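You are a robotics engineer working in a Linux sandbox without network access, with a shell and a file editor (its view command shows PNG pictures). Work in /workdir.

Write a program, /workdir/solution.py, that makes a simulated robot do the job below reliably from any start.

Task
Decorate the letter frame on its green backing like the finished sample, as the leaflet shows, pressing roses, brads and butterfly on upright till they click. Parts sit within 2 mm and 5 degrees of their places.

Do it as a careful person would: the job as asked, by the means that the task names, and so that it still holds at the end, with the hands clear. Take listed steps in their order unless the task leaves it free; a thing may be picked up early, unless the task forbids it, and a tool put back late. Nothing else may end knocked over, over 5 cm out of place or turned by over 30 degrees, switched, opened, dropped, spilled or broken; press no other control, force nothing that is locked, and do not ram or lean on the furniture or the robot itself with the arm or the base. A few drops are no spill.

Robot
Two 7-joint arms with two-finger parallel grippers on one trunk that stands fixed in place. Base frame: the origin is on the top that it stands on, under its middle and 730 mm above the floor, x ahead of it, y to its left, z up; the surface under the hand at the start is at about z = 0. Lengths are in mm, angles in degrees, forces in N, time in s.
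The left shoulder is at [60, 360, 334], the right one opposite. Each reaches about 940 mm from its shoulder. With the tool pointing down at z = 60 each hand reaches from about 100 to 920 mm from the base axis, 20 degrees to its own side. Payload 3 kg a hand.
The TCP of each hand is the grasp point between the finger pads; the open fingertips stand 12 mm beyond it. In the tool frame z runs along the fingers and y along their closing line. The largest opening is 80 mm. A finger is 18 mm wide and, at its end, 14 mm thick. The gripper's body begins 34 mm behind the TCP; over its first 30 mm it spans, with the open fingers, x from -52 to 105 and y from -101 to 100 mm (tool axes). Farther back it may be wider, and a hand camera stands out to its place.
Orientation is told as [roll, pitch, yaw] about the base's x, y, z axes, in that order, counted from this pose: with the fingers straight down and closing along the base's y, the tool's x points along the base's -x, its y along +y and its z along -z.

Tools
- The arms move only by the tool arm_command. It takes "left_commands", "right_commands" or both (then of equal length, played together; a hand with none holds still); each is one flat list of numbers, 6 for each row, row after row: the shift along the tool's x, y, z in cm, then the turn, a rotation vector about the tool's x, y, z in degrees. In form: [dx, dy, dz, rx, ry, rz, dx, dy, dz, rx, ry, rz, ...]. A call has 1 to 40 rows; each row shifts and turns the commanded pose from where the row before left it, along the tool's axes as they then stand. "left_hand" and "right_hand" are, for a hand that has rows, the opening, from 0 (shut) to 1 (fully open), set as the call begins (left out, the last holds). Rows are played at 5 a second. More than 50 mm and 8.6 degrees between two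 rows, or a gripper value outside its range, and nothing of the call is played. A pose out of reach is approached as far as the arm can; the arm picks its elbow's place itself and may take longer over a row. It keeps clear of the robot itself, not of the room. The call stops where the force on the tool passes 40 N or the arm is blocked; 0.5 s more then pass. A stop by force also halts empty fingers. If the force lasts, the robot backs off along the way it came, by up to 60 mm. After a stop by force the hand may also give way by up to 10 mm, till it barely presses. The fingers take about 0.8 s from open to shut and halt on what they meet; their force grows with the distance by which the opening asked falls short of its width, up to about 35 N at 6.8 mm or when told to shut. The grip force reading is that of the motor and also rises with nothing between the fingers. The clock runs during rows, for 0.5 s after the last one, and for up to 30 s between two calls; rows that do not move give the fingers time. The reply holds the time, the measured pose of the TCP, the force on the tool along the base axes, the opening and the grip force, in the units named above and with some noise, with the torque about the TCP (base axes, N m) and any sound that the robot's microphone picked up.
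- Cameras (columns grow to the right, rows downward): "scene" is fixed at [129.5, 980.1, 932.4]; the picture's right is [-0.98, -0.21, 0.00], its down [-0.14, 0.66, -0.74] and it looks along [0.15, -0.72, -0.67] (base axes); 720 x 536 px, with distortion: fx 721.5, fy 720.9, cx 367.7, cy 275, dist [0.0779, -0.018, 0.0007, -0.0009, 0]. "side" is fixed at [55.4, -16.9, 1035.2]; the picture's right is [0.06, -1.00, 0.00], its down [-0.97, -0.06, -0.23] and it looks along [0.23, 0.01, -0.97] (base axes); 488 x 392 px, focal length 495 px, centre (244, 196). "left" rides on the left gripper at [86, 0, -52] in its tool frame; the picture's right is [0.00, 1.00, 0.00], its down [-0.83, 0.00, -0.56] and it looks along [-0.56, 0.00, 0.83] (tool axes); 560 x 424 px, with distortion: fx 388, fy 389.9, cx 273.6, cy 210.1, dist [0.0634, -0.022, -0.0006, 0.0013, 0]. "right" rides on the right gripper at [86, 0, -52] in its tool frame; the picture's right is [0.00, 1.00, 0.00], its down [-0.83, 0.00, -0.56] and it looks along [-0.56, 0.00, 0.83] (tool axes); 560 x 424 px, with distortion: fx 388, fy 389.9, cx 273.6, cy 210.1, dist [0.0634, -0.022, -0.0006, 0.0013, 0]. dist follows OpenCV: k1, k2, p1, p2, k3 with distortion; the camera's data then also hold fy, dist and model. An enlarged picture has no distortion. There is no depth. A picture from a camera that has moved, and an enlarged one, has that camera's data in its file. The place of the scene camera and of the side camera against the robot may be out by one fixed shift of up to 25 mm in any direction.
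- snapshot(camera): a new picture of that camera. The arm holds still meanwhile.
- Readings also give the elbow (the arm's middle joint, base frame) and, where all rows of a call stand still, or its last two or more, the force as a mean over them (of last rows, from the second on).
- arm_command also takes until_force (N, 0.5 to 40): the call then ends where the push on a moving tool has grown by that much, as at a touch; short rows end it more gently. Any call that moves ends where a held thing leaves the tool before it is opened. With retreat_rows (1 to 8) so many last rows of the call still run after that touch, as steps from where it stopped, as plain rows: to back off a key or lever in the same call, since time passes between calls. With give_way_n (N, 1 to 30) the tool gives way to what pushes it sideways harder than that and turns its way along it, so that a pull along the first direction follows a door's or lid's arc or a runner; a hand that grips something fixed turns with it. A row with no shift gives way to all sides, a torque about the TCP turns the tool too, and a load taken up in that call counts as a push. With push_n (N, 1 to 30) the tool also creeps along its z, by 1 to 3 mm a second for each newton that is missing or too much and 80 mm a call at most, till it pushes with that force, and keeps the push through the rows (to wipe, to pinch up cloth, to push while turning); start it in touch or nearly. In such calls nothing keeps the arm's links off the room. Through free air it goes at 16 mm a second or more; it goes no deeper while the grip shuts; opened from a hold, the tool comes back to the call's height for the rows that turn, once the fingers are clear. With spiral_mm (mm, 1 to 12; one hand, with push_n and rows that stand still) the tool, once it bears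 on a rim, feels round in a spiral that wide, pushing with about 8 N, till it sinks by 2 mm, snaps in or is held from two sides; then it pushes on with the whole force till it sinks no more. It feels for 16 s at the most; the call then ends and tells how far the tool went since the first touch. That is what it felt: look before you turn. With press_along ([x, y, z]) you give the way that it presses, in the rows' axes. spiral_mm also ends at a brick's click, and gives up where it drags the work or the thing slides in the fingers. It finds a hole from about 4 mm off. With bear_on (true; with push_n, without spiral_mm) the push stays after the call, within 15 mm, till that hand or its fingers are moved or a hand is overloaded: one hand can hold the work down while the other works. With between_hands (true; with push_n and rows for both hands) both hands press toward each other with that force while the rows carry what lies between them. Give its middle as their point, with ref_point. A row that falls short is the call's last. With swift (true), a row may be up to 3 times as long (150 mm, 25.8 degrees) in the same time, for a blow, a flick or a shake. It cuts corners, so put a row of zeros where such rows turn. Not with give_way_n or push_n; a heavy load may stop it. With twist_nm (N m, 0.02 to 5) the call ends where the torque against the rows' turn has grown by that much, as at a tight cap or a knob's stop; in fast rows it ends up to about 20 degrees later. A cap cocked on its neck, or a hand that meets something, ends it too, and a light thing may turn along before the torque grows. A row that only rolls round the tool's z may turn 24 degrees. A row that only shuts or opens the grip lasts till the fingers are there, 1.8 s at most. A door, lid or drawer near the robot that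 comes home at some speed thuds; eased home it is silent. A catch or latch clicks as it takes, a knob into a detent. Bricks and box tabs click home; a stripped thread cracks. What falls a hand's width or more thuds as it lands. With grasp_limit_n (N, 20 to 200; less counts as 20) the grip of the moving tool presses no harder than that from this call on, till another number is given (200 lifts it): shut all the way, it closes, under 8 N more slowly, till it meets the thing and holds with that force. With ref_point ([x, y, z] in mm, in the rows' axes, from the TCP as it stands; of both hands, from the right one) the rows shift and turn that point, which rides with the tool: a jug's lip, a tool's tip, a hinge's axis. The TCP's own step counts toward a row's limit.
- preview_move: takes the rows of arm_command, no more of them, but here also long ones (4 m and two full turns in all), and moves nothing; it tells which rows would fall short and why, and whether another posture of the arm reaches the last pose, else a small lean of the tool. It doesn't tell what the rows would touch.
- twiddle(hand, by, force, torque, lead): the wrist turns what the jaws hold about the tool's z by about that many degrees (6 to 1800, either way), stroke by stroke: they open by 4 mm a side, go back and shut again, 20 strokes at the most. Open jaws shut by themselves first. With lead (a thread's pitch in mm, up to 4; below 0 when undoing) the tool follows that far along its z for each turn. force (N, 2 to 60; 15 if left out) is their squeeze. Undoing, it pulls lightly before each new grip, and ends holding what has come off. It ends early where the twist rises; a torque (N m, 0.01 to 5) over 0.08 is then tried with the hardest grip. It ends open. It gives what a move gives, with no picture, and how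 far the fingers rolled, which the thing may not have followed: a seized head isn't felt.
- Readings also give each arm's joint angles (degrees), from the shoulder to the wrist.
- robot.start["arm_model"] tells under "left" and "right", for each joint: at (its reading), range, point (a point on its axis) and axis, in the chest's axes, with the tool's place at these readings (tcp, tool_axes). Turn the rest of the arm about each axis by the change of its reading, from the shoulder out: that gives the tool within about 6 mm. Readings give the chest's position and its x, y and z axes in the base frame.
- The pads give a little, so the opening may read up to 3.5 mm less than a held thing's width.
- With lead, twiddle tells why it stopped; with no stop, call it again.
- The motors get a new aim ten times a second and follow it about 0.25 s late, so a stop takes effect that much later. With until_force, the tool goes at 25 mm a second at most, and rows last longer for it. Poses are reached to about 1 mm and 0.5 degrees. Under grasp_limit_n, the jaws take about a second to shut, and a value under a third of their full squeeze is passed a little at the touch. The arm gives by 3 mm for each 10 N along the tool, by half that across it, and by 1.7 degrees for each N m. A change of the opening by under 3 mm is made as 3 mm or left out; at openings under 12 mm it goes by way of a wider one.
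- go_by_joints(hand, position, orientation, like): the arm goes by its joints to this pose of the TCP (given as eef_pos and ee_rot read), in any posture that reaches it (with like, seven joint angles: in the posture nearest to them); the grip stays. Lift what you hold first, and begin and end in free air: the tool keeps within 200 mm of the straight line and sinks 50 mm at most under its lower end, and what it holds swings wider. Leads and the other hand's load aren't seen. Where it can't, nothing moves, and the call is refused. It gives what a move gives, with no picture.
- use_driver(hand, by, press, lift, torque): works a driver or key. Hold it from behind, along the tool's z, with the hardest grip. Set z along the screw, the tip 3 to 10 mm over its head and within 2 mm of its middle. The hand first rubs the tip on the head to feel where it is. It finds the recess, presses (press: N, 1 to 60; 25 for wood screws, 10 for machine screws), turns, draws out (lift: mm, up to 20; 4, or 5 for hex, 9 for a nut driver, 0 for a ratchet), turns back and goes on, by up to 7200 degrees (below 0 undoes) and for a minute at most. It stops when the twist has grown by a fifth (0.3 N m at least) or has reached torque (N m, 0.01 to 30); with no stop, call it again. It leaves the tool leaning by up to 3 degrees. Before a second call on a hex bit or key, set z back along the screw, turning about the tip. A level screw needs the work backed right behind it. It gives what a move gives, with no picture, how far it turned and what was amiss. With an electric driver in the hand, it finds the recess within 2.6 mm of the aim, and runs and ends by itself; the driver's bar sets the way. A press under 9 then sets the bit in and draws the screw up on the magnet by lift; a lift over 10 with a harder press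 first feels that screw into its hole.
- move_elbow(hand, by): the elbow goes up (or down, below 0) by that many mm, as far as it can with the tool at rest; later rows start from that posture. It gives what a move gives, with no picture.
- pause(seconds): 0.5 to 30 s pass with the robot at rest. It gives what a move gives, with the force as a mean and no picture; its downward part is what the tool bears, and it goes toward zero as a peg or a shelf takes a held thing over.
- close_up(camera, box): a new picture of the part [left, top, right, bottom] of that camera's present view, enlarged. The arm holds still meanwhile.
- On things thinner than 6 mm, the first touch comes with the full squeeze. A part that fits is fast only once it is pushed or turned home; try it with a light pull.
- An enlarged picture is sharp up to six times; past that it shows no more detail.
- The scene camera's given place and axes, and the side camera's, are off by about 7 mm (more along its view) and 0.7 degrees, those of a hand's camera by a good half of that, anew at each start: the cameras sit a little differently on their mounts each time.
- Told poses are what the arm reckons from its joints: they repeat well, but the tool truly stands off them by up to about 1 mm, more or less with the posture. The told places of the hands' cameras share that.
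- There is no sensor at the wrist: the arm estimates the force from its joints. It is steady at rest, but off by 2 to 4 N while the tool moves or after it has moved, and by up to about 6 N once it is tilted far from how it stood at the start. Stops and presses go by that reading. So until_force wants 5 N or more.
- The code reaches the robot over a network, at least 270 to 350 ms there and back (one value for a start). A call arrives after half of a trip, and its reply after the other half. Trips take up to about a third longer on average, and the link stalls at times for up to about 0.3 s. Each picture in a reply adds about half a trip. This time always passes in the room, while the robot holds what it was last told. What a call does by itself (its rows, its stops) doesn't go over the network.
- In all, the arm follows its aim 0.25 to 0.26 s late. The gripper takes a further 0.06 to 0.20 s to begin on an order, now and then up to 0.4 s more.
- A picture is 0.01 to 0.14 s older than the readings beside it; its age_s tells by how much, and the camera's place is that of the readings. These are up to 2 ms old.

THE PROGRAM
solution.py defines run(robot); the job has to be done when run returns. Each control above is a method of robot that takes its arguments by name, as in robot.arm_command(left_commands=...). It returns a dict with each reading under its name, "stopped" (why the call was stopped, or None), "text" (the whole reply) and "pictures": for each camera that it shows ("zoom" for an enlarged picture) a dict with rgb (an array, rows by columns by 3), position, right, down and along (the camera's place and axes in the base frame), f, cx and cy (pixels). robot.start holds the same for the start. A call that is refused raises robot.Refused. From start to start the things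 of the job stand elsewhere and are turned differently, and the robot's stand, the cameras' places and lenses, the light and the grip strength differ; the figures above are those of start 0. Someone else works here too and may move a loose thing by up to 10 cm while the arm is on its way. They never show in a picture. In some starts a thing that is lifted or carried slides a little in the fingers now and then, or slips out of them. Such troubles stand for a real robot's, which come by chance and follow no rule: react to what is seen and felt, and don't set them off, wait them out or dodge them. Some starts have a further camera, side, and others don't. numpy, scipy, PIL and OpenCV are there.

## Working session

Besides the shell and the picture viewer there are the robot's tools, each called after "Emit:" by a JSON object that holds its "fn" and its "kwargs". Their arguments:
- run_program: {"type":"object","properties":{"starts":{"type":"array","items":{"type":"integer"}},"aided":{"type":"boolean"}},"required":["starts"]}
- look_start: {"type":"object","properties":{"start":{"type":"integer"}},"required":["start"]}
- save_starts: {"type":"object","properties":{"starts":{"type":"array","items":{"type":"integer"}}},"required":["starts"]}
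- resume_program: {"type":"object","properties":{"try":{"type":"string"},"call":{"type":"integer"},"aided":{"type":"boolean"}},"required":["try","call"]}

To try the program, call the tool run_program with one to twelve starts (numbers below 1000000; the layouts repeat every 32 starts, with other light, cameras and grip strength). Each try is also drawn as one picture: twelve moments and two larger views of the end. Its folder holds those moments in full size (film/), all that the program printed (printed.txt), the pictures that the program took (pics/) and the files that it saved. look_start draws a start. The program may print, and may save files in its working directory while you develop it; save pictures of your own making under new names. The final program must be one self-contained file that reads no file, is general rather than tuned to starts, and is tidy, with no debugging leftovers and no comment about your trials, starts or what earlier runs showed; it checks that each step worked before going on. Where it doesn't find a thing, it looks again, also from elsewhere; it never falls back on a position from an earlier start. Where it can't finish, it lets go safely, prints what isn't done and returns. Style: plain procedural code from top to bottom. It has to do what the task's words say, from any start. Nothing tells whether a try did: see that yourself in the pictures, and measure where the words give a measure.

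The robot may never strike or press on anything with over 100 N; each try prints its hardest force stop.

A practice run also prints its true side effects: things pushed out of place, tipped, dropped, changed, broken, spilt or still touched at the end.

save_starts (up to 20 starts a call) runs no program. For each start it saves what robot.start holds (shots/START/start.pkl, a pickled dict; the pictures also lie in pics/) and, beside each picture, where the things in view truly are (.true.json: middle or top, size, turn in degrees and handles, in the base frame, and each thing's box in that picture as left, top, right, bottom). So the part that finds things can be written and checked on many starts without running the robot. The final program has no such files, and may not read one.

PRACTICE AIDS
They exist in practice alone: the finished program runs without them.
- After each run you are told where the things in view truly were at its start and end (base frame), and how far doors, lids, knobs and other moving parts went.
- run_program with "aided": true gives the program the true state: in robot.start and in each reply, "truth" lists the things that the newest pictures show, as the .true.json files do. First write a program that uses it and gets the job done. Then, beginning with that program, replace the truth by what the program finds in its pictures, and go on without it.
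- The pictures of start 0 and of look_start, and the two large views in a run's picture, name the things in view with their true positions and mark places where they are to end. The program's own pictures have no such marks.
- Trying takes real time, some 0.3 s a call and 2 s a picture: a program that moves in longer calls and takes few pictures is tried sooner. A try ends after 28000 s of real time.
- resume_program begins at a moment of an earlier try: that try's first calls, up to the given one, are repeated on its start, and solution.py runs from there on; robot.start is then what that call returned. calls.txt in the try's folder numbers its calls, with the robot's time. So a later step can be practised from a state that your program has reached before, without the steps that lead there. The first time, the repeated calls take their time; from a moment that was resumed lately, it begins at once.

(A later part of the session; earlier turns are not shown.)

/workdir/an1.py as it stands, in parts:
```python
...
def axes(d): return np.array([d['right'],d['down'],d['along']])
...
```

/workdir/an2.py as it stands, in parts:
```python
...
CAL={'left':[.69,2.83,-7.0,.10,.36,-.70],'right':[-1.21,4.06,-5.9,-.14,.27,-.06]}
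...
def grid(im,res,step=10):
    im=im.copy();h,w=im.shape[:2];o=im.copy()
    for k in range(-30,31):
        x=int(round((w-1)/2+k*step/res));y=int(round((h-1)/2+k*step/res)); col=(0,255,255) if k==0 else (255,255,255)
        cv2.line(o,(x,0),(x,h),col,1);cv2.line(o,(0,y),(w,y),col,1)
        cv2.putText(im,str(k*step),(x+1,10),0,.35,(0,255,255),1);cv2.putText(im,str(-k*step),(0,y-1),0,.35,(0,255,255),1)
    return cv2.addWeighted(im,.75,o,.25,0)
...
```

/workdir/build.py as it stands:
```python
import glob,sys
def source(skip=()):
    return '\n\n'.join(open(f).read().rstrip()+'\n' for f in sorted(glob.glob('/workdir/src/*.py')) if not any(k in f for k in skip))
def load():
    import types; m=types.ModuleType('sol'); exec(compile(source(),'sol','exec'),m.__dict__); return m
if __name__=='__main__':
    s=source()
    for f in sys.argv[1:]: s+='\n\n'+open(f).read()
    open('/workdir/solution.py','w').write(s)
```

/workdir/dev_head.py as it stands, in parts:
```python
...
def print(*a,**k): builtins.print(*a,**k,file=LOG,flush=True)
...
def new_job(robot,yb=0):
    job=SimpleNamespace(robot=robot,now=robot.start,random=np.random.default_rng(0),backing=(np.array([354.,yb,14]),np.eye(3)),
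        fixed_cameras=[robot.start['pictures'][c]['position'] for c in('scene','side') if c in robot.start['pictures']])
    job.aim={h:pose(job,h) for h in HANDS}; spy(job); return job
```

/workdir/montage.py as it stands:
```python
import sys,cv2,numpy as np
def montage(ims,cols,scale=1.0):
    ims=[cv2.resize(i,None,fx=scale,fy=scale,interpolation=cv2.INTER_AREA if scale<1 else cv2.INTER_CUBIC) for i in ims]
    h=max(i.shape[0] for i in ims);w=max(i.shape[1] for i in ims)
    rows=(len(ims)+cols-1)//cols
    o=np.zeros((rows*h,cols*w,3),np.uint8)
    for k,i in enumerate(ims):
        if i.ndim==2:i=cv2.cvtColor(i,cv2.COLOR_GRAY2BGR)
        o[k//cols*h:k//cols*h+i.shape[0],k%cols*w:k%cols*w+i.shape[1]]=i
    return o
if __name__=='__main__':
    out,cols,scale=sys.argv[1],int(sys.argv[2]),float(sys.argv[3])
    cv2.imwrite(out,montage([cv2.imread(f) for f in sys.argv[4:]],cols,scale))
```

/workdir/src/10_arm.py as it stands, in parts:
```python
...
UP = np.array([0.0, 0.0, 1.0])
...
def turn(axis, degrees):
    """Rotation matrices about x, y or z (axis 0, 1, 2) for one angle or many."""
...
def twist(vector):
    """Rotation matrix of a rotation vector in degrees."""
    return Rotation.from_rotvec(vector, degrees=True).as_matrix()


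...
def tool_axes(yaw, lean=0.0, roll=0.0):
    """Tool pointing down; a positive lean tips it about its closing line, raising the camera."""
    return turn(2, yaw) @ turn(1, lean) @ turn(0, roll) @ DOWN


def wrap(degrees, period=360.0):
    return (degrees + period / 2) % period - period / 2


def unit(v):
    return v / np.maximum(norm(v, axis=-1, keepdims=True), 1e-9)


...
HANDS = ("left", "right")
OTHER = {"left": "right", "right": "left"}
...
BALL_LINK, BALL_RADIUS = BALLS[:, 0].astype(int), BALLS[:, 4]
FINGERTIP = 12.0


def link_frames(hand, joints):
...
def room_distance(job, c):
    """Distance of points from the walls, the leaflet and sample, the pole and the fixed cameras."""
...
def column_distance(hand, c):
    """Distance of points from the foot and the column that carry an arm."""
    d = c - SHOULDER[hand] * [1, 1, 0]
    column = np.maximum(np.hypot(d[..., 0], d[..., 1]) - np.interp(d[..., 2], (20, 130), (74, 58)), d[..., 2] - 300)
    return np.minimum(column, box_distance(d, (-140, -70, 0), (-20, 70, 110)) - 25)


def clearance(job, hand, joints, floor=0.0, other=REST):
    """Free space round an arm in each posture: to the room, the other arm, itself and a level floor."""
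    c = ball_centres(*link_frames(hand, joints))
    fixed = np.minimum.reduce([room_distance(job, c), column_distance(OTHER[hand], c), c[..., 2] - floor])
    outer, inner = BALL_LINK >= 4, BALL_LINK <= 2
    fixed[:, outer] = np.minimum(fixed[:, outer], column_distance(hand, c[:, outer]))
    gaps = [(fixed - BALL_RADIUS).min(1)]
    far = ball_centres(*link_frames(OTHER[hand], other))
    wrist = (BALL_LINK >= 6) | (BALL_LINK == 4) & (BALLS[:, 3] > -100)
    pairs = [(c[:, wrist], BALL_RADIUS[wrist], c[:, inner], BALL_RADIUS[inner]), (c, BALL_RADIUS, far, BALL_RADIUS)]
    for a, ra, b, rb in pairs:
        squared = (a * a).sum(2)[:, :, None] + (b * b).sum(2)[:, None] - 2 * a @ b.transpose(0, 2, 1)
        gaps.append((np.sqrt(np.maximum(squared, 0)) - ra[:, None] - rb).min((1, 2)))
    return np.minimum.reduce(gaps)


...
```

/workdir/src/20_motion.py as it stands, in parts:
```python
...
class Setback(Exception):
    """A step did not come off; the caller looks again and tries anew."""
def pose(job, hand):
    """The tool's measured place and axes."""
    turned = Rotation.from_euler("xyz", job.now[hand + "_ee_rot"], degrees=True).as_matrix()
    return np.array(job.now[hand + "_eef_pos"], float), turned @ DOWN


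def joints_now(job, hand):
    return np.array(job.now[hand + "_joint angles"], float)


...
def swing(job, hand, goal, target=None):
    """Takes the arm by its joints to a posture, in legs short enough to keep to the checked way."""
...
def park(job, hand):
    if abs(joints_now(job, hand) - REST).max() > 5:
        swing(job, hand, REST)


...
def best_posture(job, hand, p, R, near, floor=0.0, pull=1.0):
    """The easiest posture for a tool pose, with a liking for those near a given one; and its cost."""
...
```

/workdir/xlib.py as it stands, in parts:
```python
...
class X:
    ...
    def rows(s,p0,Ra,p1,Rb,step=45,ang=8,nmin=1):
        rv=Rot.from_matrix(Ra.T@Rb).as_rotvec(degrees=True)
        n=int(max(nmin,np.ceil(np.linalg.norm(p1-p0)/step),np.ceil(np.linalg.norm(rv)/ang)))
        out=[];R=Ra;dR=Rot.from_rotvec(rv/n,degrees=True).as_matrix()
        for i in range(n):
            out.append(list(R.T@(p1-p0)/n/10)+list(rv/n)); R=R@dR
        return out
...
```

View /workdir/v/a.png

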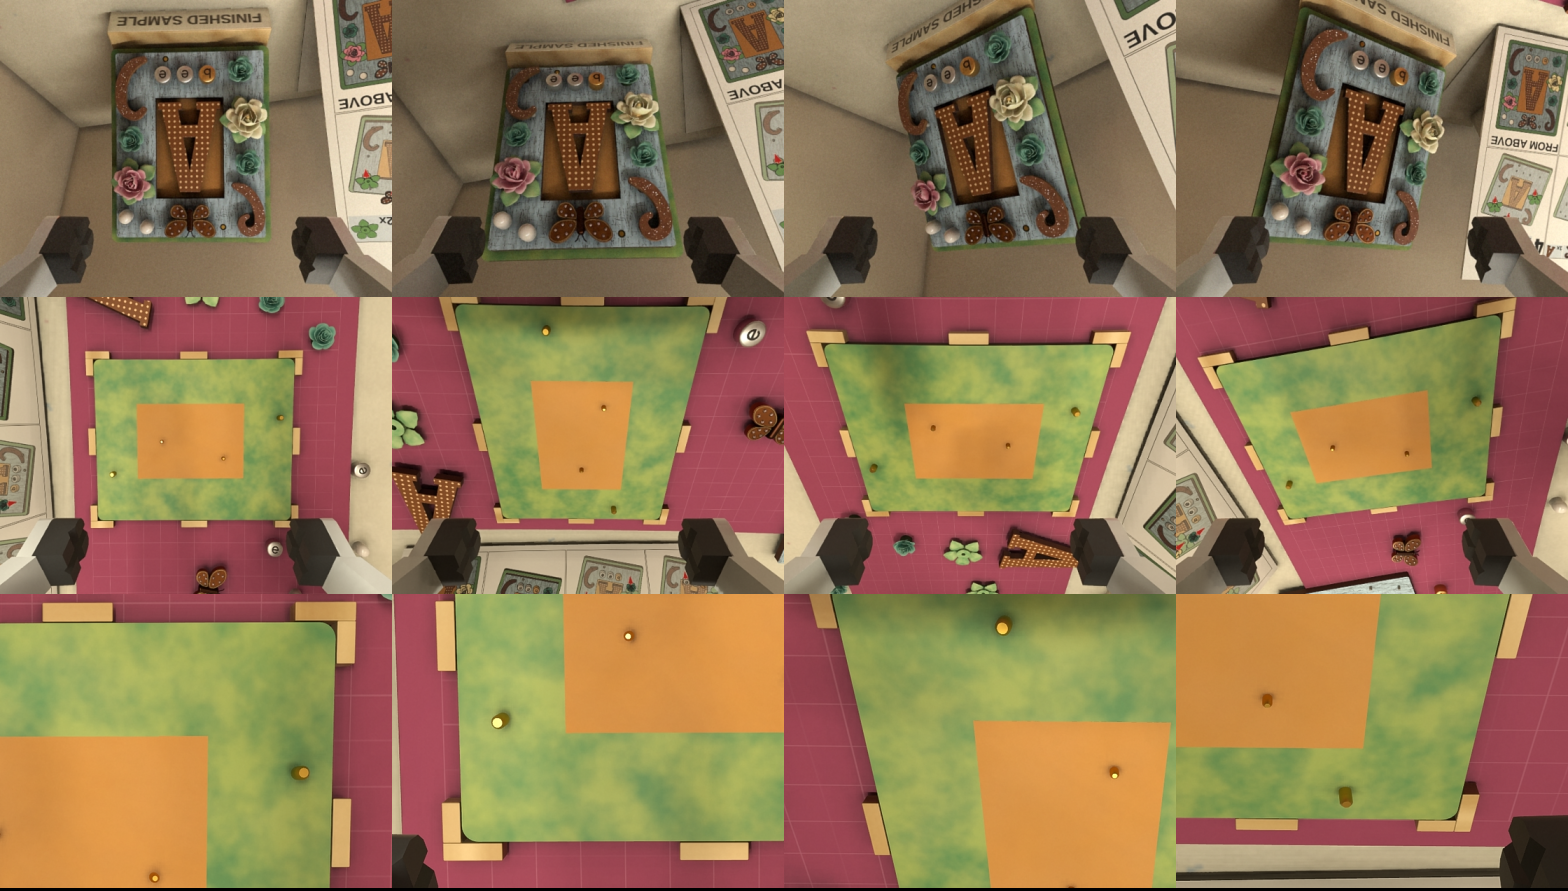

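```bash
cd /workdir && cat > src/30_pictures.py <<'E'
# ---------------------------------------------------------------- pictures

CAMERA_PLACE = np.array([86.0, 0.0, -52.0])
CAMERA_AXES = np.array([[0, 1, 0], [-0.8265, 0, -0.563], [-0.563, 0, 0.8265]])


def view_of(picture, fix):
    """A picture with its camera's corrected place, and the slopes of its colours."""
    told = np.array(picture["position"], float), np.array([picture[k] for k in ("right", "down", "along")], float)
    view = SimpleNamespace(rgb=picture["rgb"], told=told, f=picture["f"], centre=np.array([picture["cx"], picture["cy"]]))
    view.tones = cv2.GaussianBlur(np.log(view.rgb.astype(np.float32) + 20), (0, 0), 0.9)
    view.slopes = [cv2.Sobel(view.tones, -1, dx, 1 - dx, scale=1 / 8) for dx in (1, 0)]
    correct(view, fix)
    return view


def correct(view, fix):
    """Applies a camera's mounting error: a shift and a turn, both in its own axes."""
    view.position = view.told[0] + fix[:3] @ view.told[1]
    view.axes = twist(fix[3:]).T @ view.told[1]


def project(view, points):
    q = (points - view.position) @ view.axes.T
    return q[..., :2] / np.maximum(q[..., 2:], 1) * view.f + view.centre


def on_level(view, pixels, z):
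    """Where the rays through these pixels meet a level plane."""
    rays = (pixels - view.centre) / view.f @ view.axes[:2] + view.axes[2]
    return view.position + rays * (z - view.position[2]) / rays[..., 2:]


def sample(image, pixels):
    """The image's values at a table of pixel places; zero outside it."""
    return cv2.remap(image, pixels.astype(np.float32), None, cv2.INTER_LINEAR)


def in_picture(view, pixels, margin=2):
    return ((pixels > margin) & (pixels < np.array(view.rgb.shape[1::-1]) - 1 - margin)).all(-1)
E
cat > mod1.py <<'E'
import build,pickle,cv2,numpy as np
from montage import montage
from an2 import grid,CAL
S=build.load(); globals().update({k:v for k,v in S.__dict__.items() if not k.startswith('__')})
def V(f,h): return view_of(pickle.load(open(f,'rb')),np.array(CAL[h],float))
def ring(poly,z,step=1.5):
    poly=np.array(poly,float);P=[];T=[]
    for a,b in zip(poly,np.roll(poly,-1,0)):
        n=max(int(norm(b-a)/step),1); s=(np.arange(n)+.5)/n
        P.append(np.c_[a+s[:,None]*(b-a),np.full(n,z)]); T.append(np.tile(np.r_[unit(b-a),0],(n,1)))
    return np.concatenate(P),np.concatenate(T)
def rect(w,h,c=(0,0)): return np.array([[-1,-1],[1,-1],[1,1],[-1,1]])*[w/2,h/2]+c
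def profiles(v,P,T,d):
    uv=project(v,P); t=unit(project(v,P+.2*T)-uv); n=t[:,::-1]*[1,-1]; sc=v.f/((P-v.position)@v.axes[2])
    g=uv[:,None]+n[:,None]*(d*sc[:,None])[...,None]
    gx,gy=(sample(s,g) for s in v.slopes)
    a=norm(gx*n[:,None,None,0]+gy*n[:,None,None,1],axis=-1); b=norm(gx*t[:,None,None,0]+gy*t[:,None,None,1],axis=-1)
    return uv,n/sc[:,None],np.maximum(a-b,0)*in_picture(v,g)
def fit(views,model,x0,reach=(3,1.5,.6,.6),prior=None):
    "model(x)->P,T ; generic"
    x=np.array(x0,float)
    for r in reach:
        d=np.linspace(-r,r,41); P,T=model(x); rows=[]
        for v in views:
            uv,n,s=profiles(v,P,T,d); k=s.argmax(1); pk=s.max(1); ok=(pk>.03)&(k>0)&(k<40)
            w=np.maximum(s-.6*pk[:,None],0)*(abs(d-d[k][:,None])<.5); off=(w*d).sum(1)/(w.sum(1)+1e-9); rows.append((v,uv,n,off,ok))
        def res(y):
            P,T=model(y); return np.concatenate([(((project(v,P)-uv)*n).sum(1)-off)[ok] for v,uv,n,off,ok in rows]+([prior(y)] if prior else []))
        o=least_squares(res,x,loss='cauchy',f_scale=r/5); x=o.x
    return x,np.median(abs(o.fun)),len(o.fun)
def posed(x,R0=np.eye(3)): return x[:3],R0@twist(x[3:6])
def ortho(views,p,R,c,w,h,res,z):
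    u,v=np.meshgrid((np.arange(int(w/res))-(int(w/res)-1)/2)*res+c[0],-(np.arange(int(h/res))-(int(h/res)-1)/2)*res+c[1])
    P=np.stack([u,v,0*u+z],-1)@R.T+p; best=np.full(u.shape,-1e9); out=np.zeros(u.shape+(3,),np.uint8)
    for vw in views:
        uv=project(vw,P); m=np.minimum(uv,[559,419]-uv).min(-1); im=cv2.remap(vw.rgb,uv.astype(np.float32),None,cv2.INTER_CUBIC)
        k=(m>best)&(m>0); out[k]=im[k]; best=np.maximum(best,m)
    return out[...,::-1].copy()
def tri(views,pix):
    A=0;b=0
    for v,uv in zip(views,pix):
        r=unit((np.array(uv)-v.centre)/v.f@v.axes[:2]+v.axes[2]); M=np.eye(3)-np.outer(r,r); A=A+M;b=b+M@v.position
    return np.linalg.solve(A,b)
def frame_model(R0):
    def m(x):
        p,R=posed(x,R0); y=x[6:] if len(x)>6 else [164,204,76,112,0,4]
        a=ring(rect(164,204),8); b=ring(rect(76,112,(0,4)),8)
        P=np.r_[a[0]*[y[0]/164,y[1]/204,1],(b[0]-[0,4,0])*[y[2]/76,y[3]/112,1]+[y[4],y[5],0]]; T=np.r_[a[1],b[1]]
        return P@R.T+p,T@R.T
    return m
if __name__=='__main__':
    G={}
    R0=turn(2,-83); Fv=[[V(f'runs/004_start0/frame_{i}_{k}.pkl','left') for k in range(4)] for i in range(4)]
    x,e,n=fit(sum(Fv,[]),frame_model(R0),[427,317,6,0,0,0,164,204,76,112,0,4]); print('frame',x.round(2),e,n)
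    G['frame']=[]
    for vs in Fv:
        y,e,n=fit(vs,frame_model(R0),x[:6],(1,.6,.6)); print(y.round(2),e,n); G['frame'].append(posed(y,R0))
    R0=Rotation.from_matrix([[-.234,.438,-.868],[-.972,-.092,.215],[.014,.894,.447]]).as_matrix()
    Sv=[[V(f'runs/008_start0/sample_{i}_{k}.pkl','right') for k in range(6)] for i in range(4)]
    x,e,n=fit(sum(Sv,[]),frame_model(R0),np.r_[np.array([597.9,-370.9,140.1])-8*R0[:,2],0,0,0],(4,3,2,1,.6,.6)); print('sample',x.round(2),e,n)
    print(fit(sum(Sv,[]),frame_model(R0),np.r_[x,164,204,76,112,0,4],(1,.6,.6))[0].round(2))
    G['sample']=[]
    for vs in Sv:
        y,e,n=fit(vs,frame_model(R0),x[:6],(1,.6,.6)); print(y.round(2),e,n); G['sample'].append(posed(y,R0))
    R0=turn(2,-90); Bv=[[V(f'runs/008_start0/back_{i}_{k}.pkl','left') for k in range(4)] for i in range(4)]
    def bm(x):
        p,R=posed(x,R0); y=x[6:] if len(x)>6 else [84,120]; P,T=ring(rect(84,120),0); return (P*[y[0]/84,y[1]/120,1]+[0,4,0])@R.T+p,T@R.T
    x,e,n=fit(sum(Bv,[]),bm,[350,-4,14,0,0,0,84,120]); print('backing',x.round(2),e,n)
    G['back']=[]
    for vs in Bv:
        y,e,n=fit(vs,bm,x[:6],(1,.6,.6),prior=lambda y:(y[2:5]-x[2:5])*[1,10,10]); print(y.round(2),e,n); G['back'].append(posed(y,R0))
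    pickle.dump(G,open('G.pkl','wb'))
    cv2.imwrite('v/a.png',montage([grid(ortho(Sv[0],*G['sample'][0],(0,0),190,230,.22,18),.22),grid(ortho(Bv[0],*G['back'][0],(0,0),190,230,.22,0),.22)],2))
E
python3 mod1.py
```

```text
frame [ 4.2711e+02  3.1735e+02  6.4200e+00 -2.0000e-02 -1.3000e-01  2.5000e-01
  1.6359e+02  2.0375e+02  7.5640e+01  1.1167e+02  1.0000e-02  3.9200e+00] 0.0622953077720571 3347
[4.2707e+02 3.1723e+02 5.9100e+00 1.0000e-02 5.0000e-02 2.1000e-01] 0.05549679329353676 827
[ 4.2735e+02  3.1765e+02  5.9500e+00  6.0000e-02 -2.8000e-01  2.2000e-01] 0.05648502907529519 842
[ 4.2727e+02  3.1703e+02  5.9500e+00 -1.6000e-01 -9.0000e-02  2.2000e-01] 0.05273470562658751 842
[ 4.2718e+02  3.1765e+02  5.8500e+00  1.4000e-01 -2.1000e-01  2.0000e-01] 0.04956316289284351 857
sample [ 601.52 -373.67  137.58    0.82    2.15   -0.  ] 0.13005156819692992 3152
[ 6.0122e+02 -3.7351e+02  1.3791e+02  6.8000e-01  1.8400e+00 -2.0000e-02
  1.6361e+02  2.0354e+02  7.5690e+01  1.1150e+02 -0.0000e+00  4.0400e+00]
[ 6.0177e+02 -3.7365e+02  1.3762e+02  6.5000e-01  1.9000e+00 -2.0000e-02] 0.047890958321831295 799
[ 6.0186e+02 -3.7385e+02  1.3719e+02  6.0000e-01  1.8900e+00 -8.0000e-02] 0.05915977121894528 842
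[ 601.9  -374.    137.54    0.67    1.97   -0.  ] 0.051068730395119874 781
[ 6.0165e+02 -3.7322e+02  1.3728e+02  5.7000e-01  1.9300e+00 -1.0000e-02] 0.06183049099880999 790
backing [ 3.5018e+02 -4.6800e+00  1.4400e+01  4.0000e-02 -1.3000e-01  7.4000e-01
  8.3890e+01  1.1992e+02] 0.0841959661566277 1967
[ 3.4973e+02 -4.6600e+00  1.4110e+01  4.0000e-02 -1.3000e-01  7.0000e-01] 0.03412615270744199 410
[ 3.503e+02 -4.570e+00  1.425e+01  3.000e-02 -2.700e-01  7.100e-01] 0.024864014737578138 567
[ 3.5024e+02 -4.8800e+00  1.4310e+01  3.0000e-02 -1.0000e-02  7.7000e-01] 0.04064278332234486 577
[ 3.4963e+02 -4.4600e+00  1.3950e+01  5.0000e-02 -1.3000e-01  7.8000e-01] 0.01974876687853679 516
```

View /workdir/v/a.png

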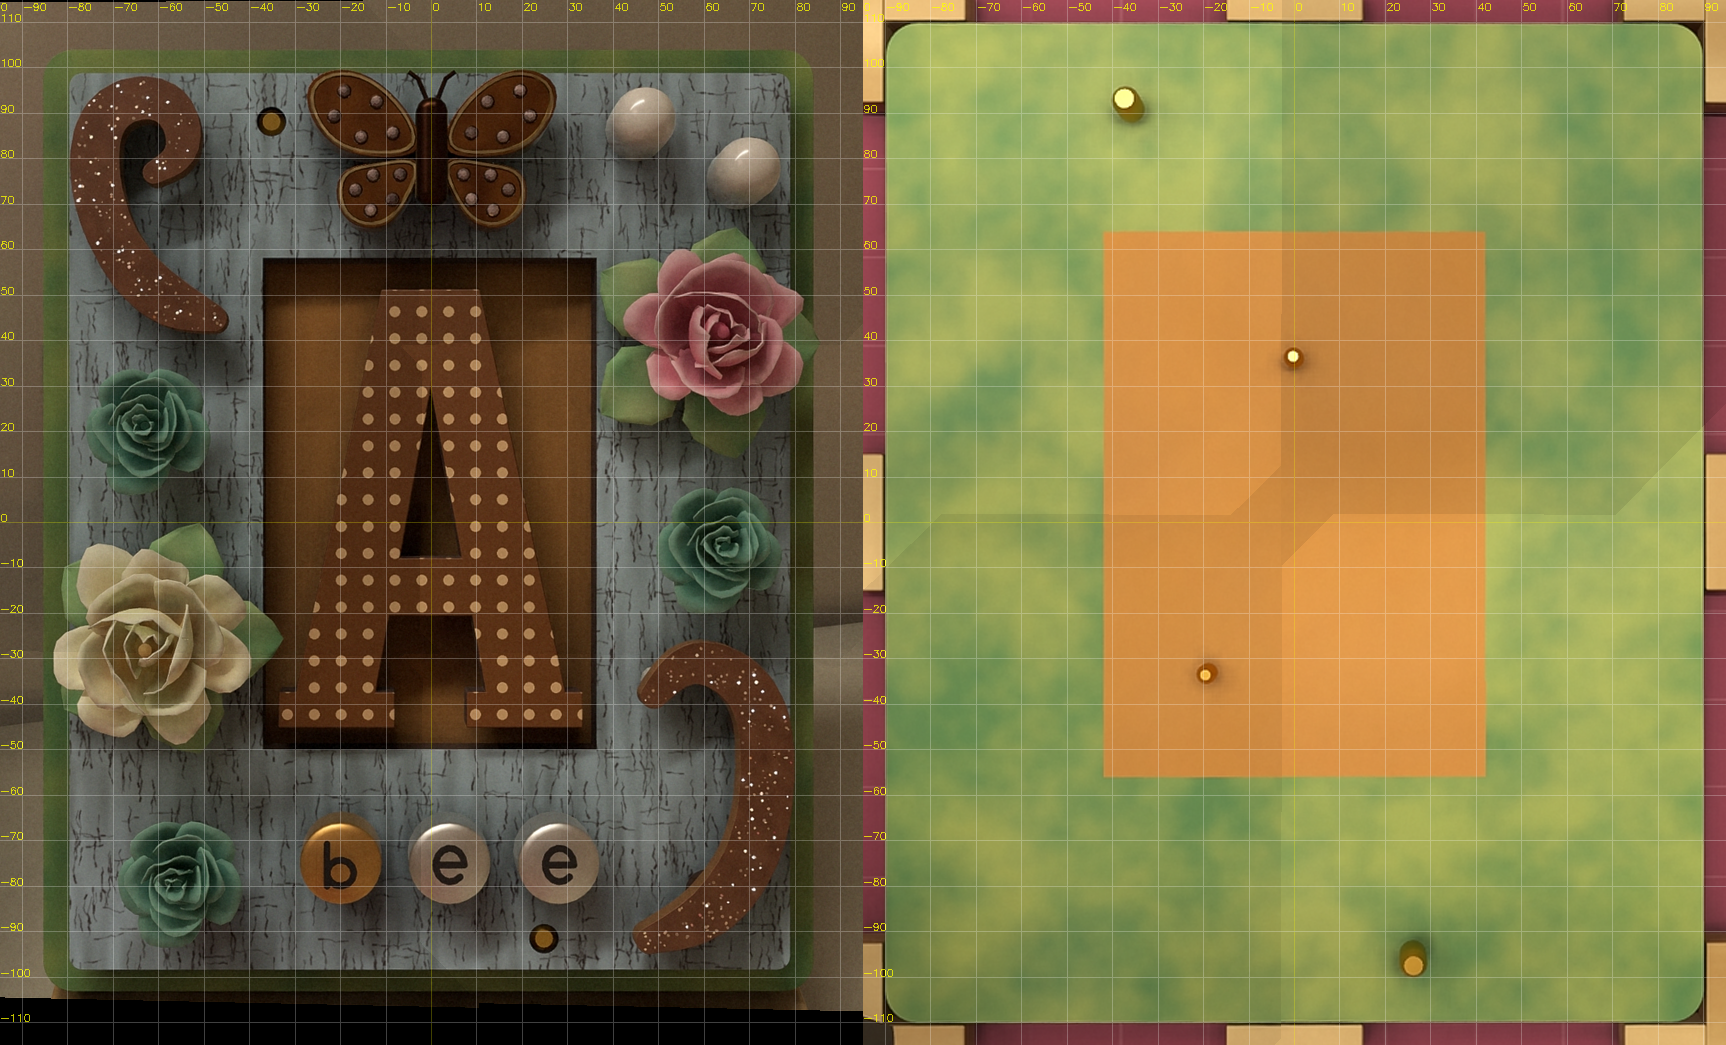

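```bash
cd /workdir && cat > mod2.py <<'E'
from mod1 import *
G=pickle.load(open('G.pkl','rb'))
Fv=[[V(f'runs/004_start0/frame_{i}_{k}.pkl','left') for k in range(4)] for i in range(4)]
Bv=[[V(f'runs/008_start0/back_{i}_{k}.pkl','left') for k in range(4)] for i in range(4)]
pegs=[(-75,78),(-60,50),(0,82),(46,90),(70,79),(60,41),(-62,-26),(-63,22),(63,-4),(-56,-78),(73,-45),(63,-84),(-20,-75),(4,-75),(28,-75),(-36,91),(26,-95)]
bp=[(-36,91),(26,-95),(0,36),(-18.5,-33)]
def best(vs,P):
    return max(vs,key=lambda v:np.minimum(project(v,P),[559,419]-project(v,P)).min())
def tile(vs,g,c,z0,marks=()):
    P=g[1]@[c[0],c[1],z0+4]+g[0]; v=best(vs,P); uv=project(v,P); sc=v.f/((P-v.position)@v.axes[2]); k=6.5/sc
    M=np.array([[k,0,65-k*uv[0]],[0,k,65-k*uv[1]]]); im=cv2.warpAffine(v.rgb,M,(130,130),flags=cv2.INTER_CUBIC)[...,::-1].copy()
    for r,z in marks:
        a=np.radians(np.arange(0,360,30)); Q=np.c_[c[0]+r*np.cos(a),c[1]+r*np.sin(a),0*a+z]@g[1].T+g[0]
        for q in project(v,Q)*k+M[:,2]: im[int(round(q[1]))%130,int(round(q[0]))%130]=(0,0,255)
    return im
if __name__=='__main__':
    ims=[]
    for i in (0,1,2):
        ims+=[tile(Fv[i],G['frame'][i],c,8,[(2.25,8)]) for c in pegs[:11]]
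    for i in (0,1,2):
        ims+=[tile(Fv[i],G['frame'][i],c,8,[(2.25,8)]) for c in pegs[11:]]+[tile(Bv[i],G['back'][i],c,0,[(2.25,0)]) for c in bp]+[ims[0]*0]
    cv2.imwrite('v/a.png',montage(ims,11))
E
python3 mod2.py
```

```text
(no output)
```

View /workdir/v/a.png

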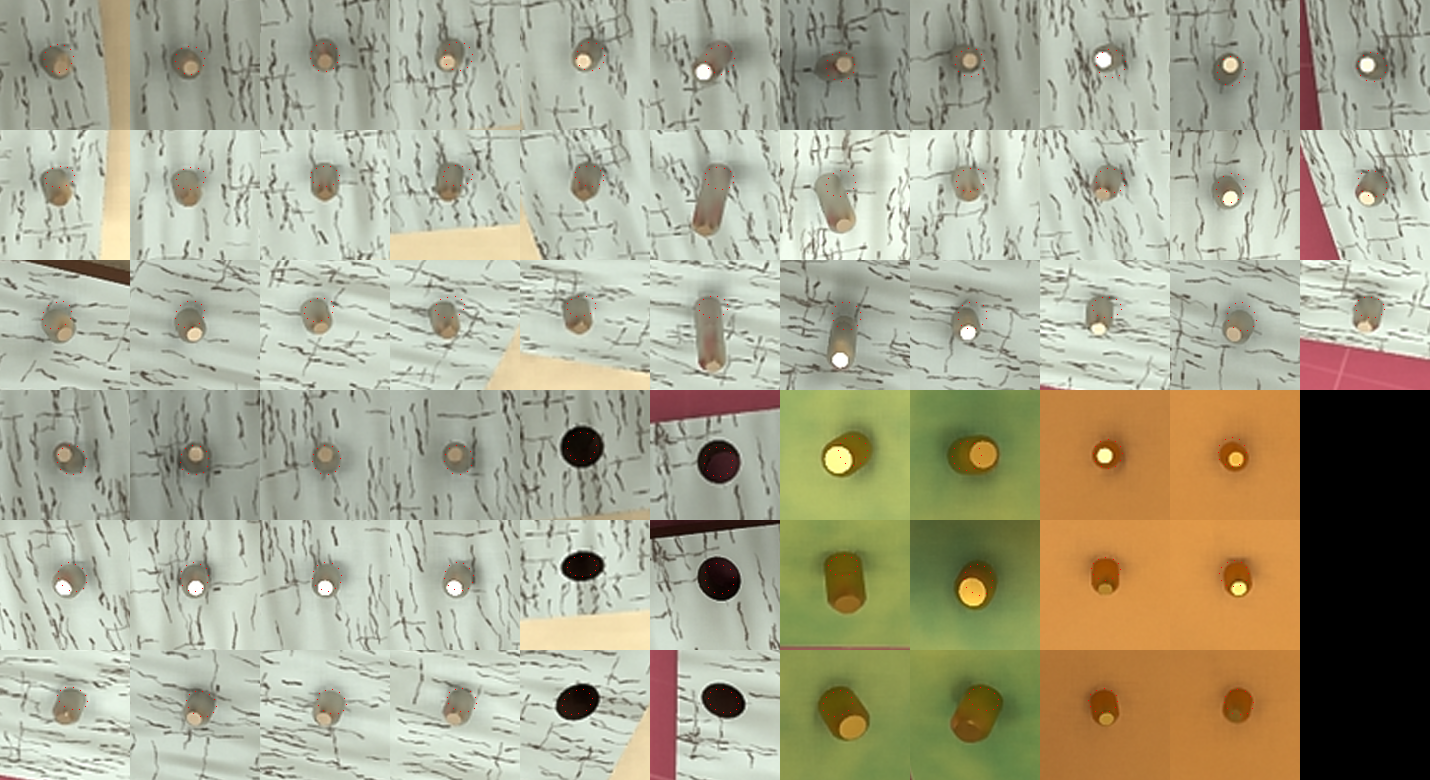

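```bash
cd /workdir && cat > mod3.py <<'E'
from mod2 import *
from scipy.optimize import minimize
a=np.radians(np.arange(0,360,15)); C=np.c_[np.cos(a),np.sin(a),0*a]; T=np.c_[-np.sin(a),np.cos(a),0*a]
def score(VV,GG,x,r):
    s=0
    for vs,g in zip(VV,GG):
        P=(C*r+x)@g[1].T+g[0]; v=best(vs,P.mean(0)); s+=np.sqrt(profiles(v,P,T@g[1].T,np.array([0.]))[2]).mean()
    return s
def find(VV,GG,c,zs,r):
    g=[(c[0]+du,c[1]+dv,z) for du in np.arange(-1.2,1.3,.4) for dv in np.arange(-1.2,1.3,.4) for z in zs]
    x=max(g,key=lambda x:score(VV,GG,np.array(x),r))
    o=minimize(lambda y:-score(VV,GG,y[:3],y[3]),np.r_[x,r],method='Nelder-Mead',options=dict(initial_simplex=np.r_[x,r]+np.r_[np.zeros((1,4)),np.eye(4)*.2],xatol=.01,fatol=1e-4))
    print(c,o.x.round(2),round(-o.fun,2))
for i,c in enumerate(pegs): find(Fv,G['frame'],c,[21] if i in(5,6) else [8] if i>14 else np.arange(12,14.6,.5),3.3 if i>14 else 1.2)
for i,c in enumerate(bp): find(Bv,G['back'],c,np.arange(4,9,.5),2 if i<2 else 1.2)
def bm(x): P,T=ring(rect(180,220),0); return (P*[x[0]/180,x[1]/220,1]+[x[2],x[3],x[4]])@g[1].T+g[0],T@g[1].T
for vs,g in zip(Bv,G['back']): print(fit(vs,bm,[180,220,0,0,0],(.6,.4),prior=lambda y:y[4:]*100)[0].round(2))
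E
python3 mod3.py
```

```text
(-75, 78) [-74.02  77.97  13.05   0.97] 1.06
(-60, 50) [-58.98  50.03  13.04   1.01] 1.35
(0, 82) [ 0.11 81.2  12.8   1.04] 1.05
(46, 90) [46.98 89.08 12.83  1.03] 1.14
(70, 79) [70.02 78.05 12.96  1.01] 1.27
(60, 41) [59.96 40.03 20.97  1.01] 1.35
(-62, -26) [-60.06 -25.96  21.25   1.09] 1.74
(-63, 22) [-61.99  21.01  13.18   1.02] 1.62
(63, -4) [62.97 -5.   13.12  1.04] 1.78
(-56, -78) [-55.03 -77.97  13.07   1.05] 2.0
(73, -45) [ 72.45 -44.98  13.04   1.05] 1.93
(63, -84) [ 62.99 -83.95  13.01   1.06] 1.44
(-20, -75) [-19.99 -74.97  13.07   1.06] 1.92
(4, -75) [  4.   -74.95  13.04   1.02] 1.73
(28, -75) [ 27.99 -74.94  13.05   1.05] 1.57
(-36, 91) [-36.02  91.01   8.05   3.23] 3.95
(26, -95) [ 26.02 -94.95   8.02   3.28] 3.74
(-36, 91) [-35.98  90.92   7.85   1.93] 1.98
(26, -95) [ 26.   -94.86   8.11   1.96] 1.83
(0, 36) [-3.000e-02  3.602e+01  4.890e+00  1.030e+00] 2.23
(-18.5, -33) [-18.98 -32.95   4.89   1.02] 2.06
[ 1.7973e+02  2.1966e+02 -1.0000e-02 -7.0000e-02 -0.0000e+00]
[ 1.7972e+02  5.3400e+01 -3.0000e-02  8.3230e+01 -0.0000e+00]
[ 1.7967e+02  2.1966e+02 -6.0000e-02 -8.0000e-02 -0.0000e+00]
[1.7969e+02 2.1962e+02 5.0000e-02 8.0000e-02 0.0000e+00]
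```

```bash
cd /workdir
df -h /workdir | tail -1; ls runs/008_start0/pics | head -5; cat runs/008_start0/pics/$(ls runs/008_start0/pics | grep json | sed -n 6p)
python3 - <<'E'
import re
s=open('/workdir/src/10_arm.py').read()
s=s.replace("column_distance(OTHER[hand], c), c[..., 2] - floor])","column_distance(OTHER[hand], c) - WARY, c[..., 2] - floor])")
s=s.replace("FINGERTIP = 12.0\n","FINGERTIP = 12.0\nWARY = 28.0  # the controller keeps this much more room between one arm and the other\n")
s=s.replace("(c, BALL_RADIUS, far, BALL_RADIUS)]","(c, BALL_RADIUS + WARY, far, BALL_RADIUS)]")
open('/workdir/src/10_arm.py','w').write(s)
E
cat >> src/30_pictures.py <<'E'


def photograph(job, hand, point=None, size=None):
    """A picture by a hand's camera: its whole view, or enlarged to show so many mm round a point."""
    box = np.array([0.0, 0, 560, 420])
    if point is not None:
        p, R = pose(job, hand)
        q = CAMERA_AXES @ (R.T @ (point - p) - CAMERA_PLACE)
        lens, fix = job.robot.start["pictures"][hand], job.fix[hand]
        q = twist(fix[3:]).T @ (q - fix[:3])
        half = np.clip(size / 2 * lens["f"] / q[2], 35, 210) * np.array([4 / 3, 1])
        middle = np.clip(q[:2] / q[2] * lens["f"] + [lens["cx"], lens["cy"]], half, [560, 424] - half)
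        box = np.clip(np.r_[middle - half, middle + half], 0, [560, 424, 560, 424])
    return view_of(job.robot.close_up(camera=hand, box=box.tolist())["pictures"]["zoom"], job.fix[hand])


def viewpoint(point, yaw, lean, slant, distance):
    """The tool's pose from which its camera sees a point from that far, slanted that much from the vertical."""
    R = tool_axes(yaw, lean)
    return point + distance * turn(2, yaw) @ turn(1, -slant) @ UP - R @ CAMERA_PLACE, R


def stand_to_see(job, hands, point, stances, yaws=range(0, 360, 30)):
    """Takes a camera to the handiest of these stances (lean, slant, distance; the first is liked best)."""
    choices = []
    for hand in hands:
        for rank, stance in enumerate(stances):
            for yaw in yaws:
                p, R = viewpoint(point, yaw, *stance)
                if room_distance(job, p) > 40:
                    J, cost = best_posture(job, hand, p, R, joints_now(job, hand), CRUISE_FLOOR - 20)
                    choices.append((cost + 1.5 * rank, hand, yaw, J, p, R))
            if choices and min(c[0] for c in choices) < 1.5 * rank + 2.5:
                break
    for cost, hand, yaw, J, p, R in sorted(choices, key=lambda c: c[0])[:6]:
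        if cost < 100:
            try:
                park(job, OTHER[hand])
                swing(job, hand, J, (p, R))
                return hand, yaw
            except Setback as trouble:
                print(f"Trying another viewpoint: {trouble}")
    raise Setback("no viewpoint can be reached")
E
python3 - <<'E'
s=open('/workdir/dev_head.py').read()
s=s.replace("job.aim={h:pose","job.fix={h:np.zeros(6) for h in HANDS}\n    job.aim={h:pose")
open('/workdir/dev_head.py','w').write(s)
E
cat > run6.py <<'E'
import json
def run(robot):
    T=robot.start['truth']; T=T['things'] if isinstance(T,dict) else T
    fr=[t for t in T if 'frame' in t['name']][0]['centre']
    s=[k for k in range(32) if any(t['centre']==fr for t in json.load(open(f'/workdir/shots/{k}/pics/000_scene.true.json'))['things'])][0]
    T=json.load(open(f'/workdir/shots/{s}/pics/000_scene.true.json'))['things']
    yb=json.load(open('/workdir/yb.json'))[s]; job=new_job(robot,yb); D=[]
    def shot(h,tag,P=None,sz=None,**k):
        v=photograph(job,h,P,sz); D.append(dict(tag=tag,hand=h,png=cv2.imencode('.png',v.rgb)[1],position=v.told[0],right=v.told[1][0],down=v.told[1][1],along=v.told[1][2],f=v.f,cx=v.centre[0],cy=v.centre[1],t=job.now['t'],J=joints_now(job,h),**k)); return v
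    B=np.array([354.,yb,14])
    for h,ys,yaw in(('left',(380,190,0),-90),('right',(-80,-260,-440),90)):
        for y in ys:
            try: stand_to_see(job,[h],np.array([310.,max(y,yb-450),0]),[(34,0,430)],[yaw]); shot(h,'survey')
            except Setback as e: print('FAIL survey',e)
        for yaws,st in(([-90,-75,-105],(30,0,300)),([0,15,-15],(0,34,200)),([90,75,60],(30,0,220)),([60,75,90,45],(0,40,200)),([-60,-75,-90,-45],(0,40,200))):
            try: stand_to_see(job,[h],B,[st],np.array(yaws)-(35 if h=='left' else -35)); shot(h,'cal')
            except Setback as e: print('FAIL cal',e)
    order=sorted(range(len(T)),key=lambda i:T[i]['centre'][1])
    for i in order:
        t=T[i]; P=np.array(t['centre'],float); big=max(t['size']); sz=big*1.25+28; far=1.7 if big>150 else 1
        hs=['left'] if P[1]>60 and norm(P[:2]-[60,360])>260 else ['right'] if P[1]<-60 and norm(P[:2]-[60,-360])>260 else HANDS
        try:
            h,y0=stand_to_see(job,hs,P,[(28,0,190*far),(28,0,280*far),(15,15,300*far)]); shot(h,'top',P,sz,part=i)
            n=3 if t['tilt']>3 else 1; used=[]
            for k in range(n):
                yaws=[y0+d for d in((0,-30,30) if k==0 else range(0,360,30)) if all(abs(wrap(y0+d-u))>55 for u in used)]
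                h,y=stand_to_see(job,[h] if k==0 else HANDS,P,[(0,42,175*far),(0,36,260*far),(0,30,350*far)],yaws); used.append(y); shot(h,'side',P,sz,part=i)
        except Setback as e: print('FAIL',t['name'],P,e)
    pickle.dump(dict(layout=s,views=D,truth=T,yb=yb,lens={h:{k:v for k,v in robot.start['pictures'][h].items() if k!='rgb'} for h in HANDS}),open('data.pkl','wb'))
E
python3 build.py dev_head.py run6.py
```

```text
/dev/vda        252G  1.9G   80G   3% /
000_left.json
000_left.png
000_right.json
000_right.png
000_scene.json
{"position": [439.1, 193.1, 341.0], "right": [-0.0011, 1.0, -0.0012], "down": [0.8266, 0.0016, 0.5629], "along": [0.5629, -0.0004, -0.8266], "f": 392.6, "cx": 276.2, "cy": 207.9, "age_s": 0.036}
```

Emit:
{"fn": "run_program", "kwargs": {"starts": [34,45], "aided": true}}

```text
start 34: the program ran to its end; ended at 218 s after 142 calls; force stops 0; side effects: none; picture: runs/009_start34/film.png
truly, at the start (base frame, mm): crackled frame middle [395.0, 152.0, 17.0], turned -7.0 degrees; dotted letter middle [418.0, -270.0, 13.0], turned -98.0 degrees; curled swirl middle [462.0, -351.0, 11.0], turned -114.0 degrees; long swirl middle [431.0, -459.0, 10.0], turned -101.0 degrees; leaf collar middle [162.0, -85.0, 5.0], turned -39.0 degrees; leaf collar middle [265.0, -351.0, 10.0], turned -77.0 degrees; cream frame rose middle [275.0, -271.0, 16.0], turned 117.0 degrees; pink frame rose middle [360.0, -420.0, 16.0], turned 119.0 degrees; teal frame rose middle [208.0, -452.0, 15.0], turned 5.0 degrees; teal frame rose middle [322.0, -475.0, 9.0], turned -89.0 degrees; teal frame rose middle [155.0, -286.0, 10.0], turned -37.0 degrees; bronze butterfly middle [218.0, 268.0, 7.0], turned -82.0 degrees; brass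 letter brad middle [159.0, 198.0, 6.0], turned 39.0 degrees; steel letter brad middle [234.0, 98.0, 12.0], turned 130.0 degrees; steel letter brad middle [177.0, 77.0, 12.0], turned -117.0 degrees; pearl brad middle [257.0, 298.0, 7.0], turned -108.0 degrees
truly, at the end (base frame, mm): crackled frame middle [395.0, 152.0, 17.0], turned -7.0 degrees; dotted letter middle [418.0, -270.0, 13.0], turned -98.0 degrees; curled swirl middle [462.0, -351.0, 11.0], turned -114.0 degrees; long swirl middle [431.0, -459.0, 10.0], turned -101.0 degrees; leaf collar middle [162.0, -85.0, 5.0], turned -39.0 degrees; leaf collar middle [265.0, -351.0, 10.0], turned -77.0 degrees; cream frame rose middle [275.0, -271.0, 16.0], turned 117.0 degrees; pink frame rose middle [360.0, -420.0, 16.0], turned 119.0 degrees; teal frame rose middle [208.0, -452.0, 15.0], turned 5.0 degrees; teal frame rose middle [322.0, -475.0, 9.0], turned -89.0 degrees; teal frame rose middle [155.0, -286.0, 10.0], turned -37.0 degrees; bronze butterfly middle [218.0, 268.0, 7.0], turned -82.0 degrees; brass letter brad middle [159.0, 198.0, 6.0], turned 39.0 degrees; steel letter brad middle [234.0, 98.0, 12.0], turned 130.0 degrees; steel letter brad middle [177.0, 77.0, 12.0], turned -117.0 degrees; pearl brad middle [257.0, 298.0, 7.0], turned -108.0 degrees

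start 45: the program ran to its end; ended at 226 s after 140 calls; force stops 0; side effects: none; picture: runs/009_start45/film.png
truly, at the start (base frame, mm): crackled frame middle [370.0, 200.0, 17.0], turned -90.0 degrees; dotted letter middle [444.0, -392.0, 13.0], turned 130.0 degrees; curled swirl middle [158.0, -262.0, 8.0], turned 100.0 degrees; long swirl middle [187.0, -158.0, 11.0], turned 88.0 degrees; leaf collar middle [275.0, -379.0, 10.0], turned -65.0 degrees; leaf collar middle [440.0, -282.0, 10.0], turned 16.0 degrees; cream frame rose middle [347.0, -247.0, 16.0], turned -155.0 degrees; pink frame rose middle [155.0, -425.0, 10.0], turned 18.0 degrees; teal frame rose middle [456.0, -186.0, 15.0], turned 53.0 degrees; teal frame rose middle [171.0, 45.0, 15.0], turned -43.0 degrees; teal frame rose middle [196.0, -95.0, 15.0], turned 167.0 degrees; bronze butterfly middle [163.0, 192.0, 11.0], turned -58.0 degrees; brass letter brad middle [228.0, -254.0, 12.0], turned 152.0 degrees; steel letter brad middle [213.0, 82.0, 12.0], turned 80.0 degrees; steel letter brad middle [174.0, 100.0, 12.0], turned -8.0 degrees; pearl brad middle [147.0, 10.0, 8.0], turned -119.0 degrees
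truly, at the end (base frame, mm): crackled frame middle [370.0, 200.0, 17.0], turned -90.0 degrees; dotted letter middle [444.0, -392.0, 13.0], turned 130.0 degrees; curled swirl middle [158.0, -262.0, 8.0], turned 100.0 degrees; long swirl middle [187.0, -158.0, 11.0], turned 88.0 degrees; leaf collar middle [275.0, -379.0, 10.0], turned -65.0 degrees; leaf collar middle [440.0, -282.0, 10.0], turned 16.0 degrees; cream frame rose middle [347.0, -247.0, 16.0], turned -155.0 degrees; pink frame rose middle [155.0, -425.0, 10.0], turned 18.0 degrees; teal frame rose middle [456.0, -186.0, 15.0], turned 53.0 degrees; teal frame rose middle [171.0, 45.0, 15.0], turned -43.0 degrees; teal frame rose middle [196.0, -95.0, 15.0], turned 167.0 degrees; bronze butterfly middle [163.0, 192.0, 11.0], turned -58.0 degrees; brass letter brad middle [228.0, -254.0, 12.0], turned 152.0 degrees; steel letter brad middle [213.0, 82.0, 12.0], turned 80.0 degrees; steel letter brad middle [174.0, 100.0, 12.0], turned -8.0 degrees; pearl brad middle [147.0, 10.0, 8.0], turned -119.0 degrees
```

```bash
cd /workdir; ls -lt runs | head -4; for d in $(ls -td runs/* | head -2); do grep -v '^  \[' $d/log.txt | cut -c1-220; ls -l --time-style=full-iso $d/data.pkl $d/solution.py; done
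```

```text
total 56
drwxr-xr-x 4 agent agent  4096 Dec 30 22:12 009_start45
drwxr-xr-x 4 agent agent  4096 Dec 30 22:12 009_start34
drwxr-xr-x 4 agent agent  4096 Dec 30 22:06 008_start0
Trying another viewpoint: the arm refused a move: it found no way there; nothing moved
FAIL pink frame rose [ 155. -425.   10.] no viewpoint can be reached
FAIL curled swirl [ 158. -262.    8.] no viewpoint can be reached
Trying another viewpoint: the arm refused a move: it found no way there; nothing moved
FAIL brass letter brad [ 228. -254.   12.] no viewpoint can be reached
Trying another viewpoint: the arm refused a move: it found no way there; nothing moved
FAIL pearl brad [147.  10.   8.] no viewpoint can be reached
Trying another viewpoint: the arm refused a move: it found no way there; nothing moved
Trying another viewpoint: the arm refused a move: it found no way there; nothing moved
-rw-r--r-- 1 agent agent 13572902 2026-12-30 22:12:14.557104695 +0000 runs/009_start45/data.pkl
-rw-r--r-- 1 agent agent    22556 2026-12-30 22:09:42.032402481 +0000 runs/009_start45/solution.py
FAIL teal frame rose [ 208. -452.   15.] no viewpoint can be reached
Trying another viewpoint: the arm refused a move: it found no way there; nothing moved
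Trying another viewpoint: the arm refused a move: it found no way there; nothing moved
Trying another viewpoint: the arm refused a move: it found no way there; nothing moved
FAIL leaf collar [ 265. -351.   10.] no viewpoint can be reached
FAIL teal frame rose [ 155. -286.   10.] no viewpoint can be reached
Trying another viewpoint: the arm refused a move: it found no way there; nothing moved
Trying another viewpoint: the arm refused a move: it found no way there; nothing moved
Trying another viewpoint: the arm refused a move: it found no way there; nothing moved
FAIL steel letter brad [177.  77.  12.] no viewpoint can be reached
Trying another viewpoint: the arm refused a move: it found no way there; nothing moved
Trying another viewpoint: the arm refused a move: it found no way there; nothing moved
Trying another viewpoint: the arm refused a move: it found no way there; nothing moved
FAIL steel letter brad [234.  98.  12.] no viewpoint can be reached
FAIL brass letter brad [159. 198.   6.] no viewpoint can be reached
FAIL bronze butterfly [218. 268.   7.] no viewpoint can be reached
-rw-r--r-- 1 agent agent 13386759 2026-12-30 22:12:07.069104379 +0000 runs/009_start34/data.pkl
-rw-r--r-- 1 agent agent    22556 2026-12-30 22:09:42.403887496 +0000 runs/009_start34/solution.py
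```

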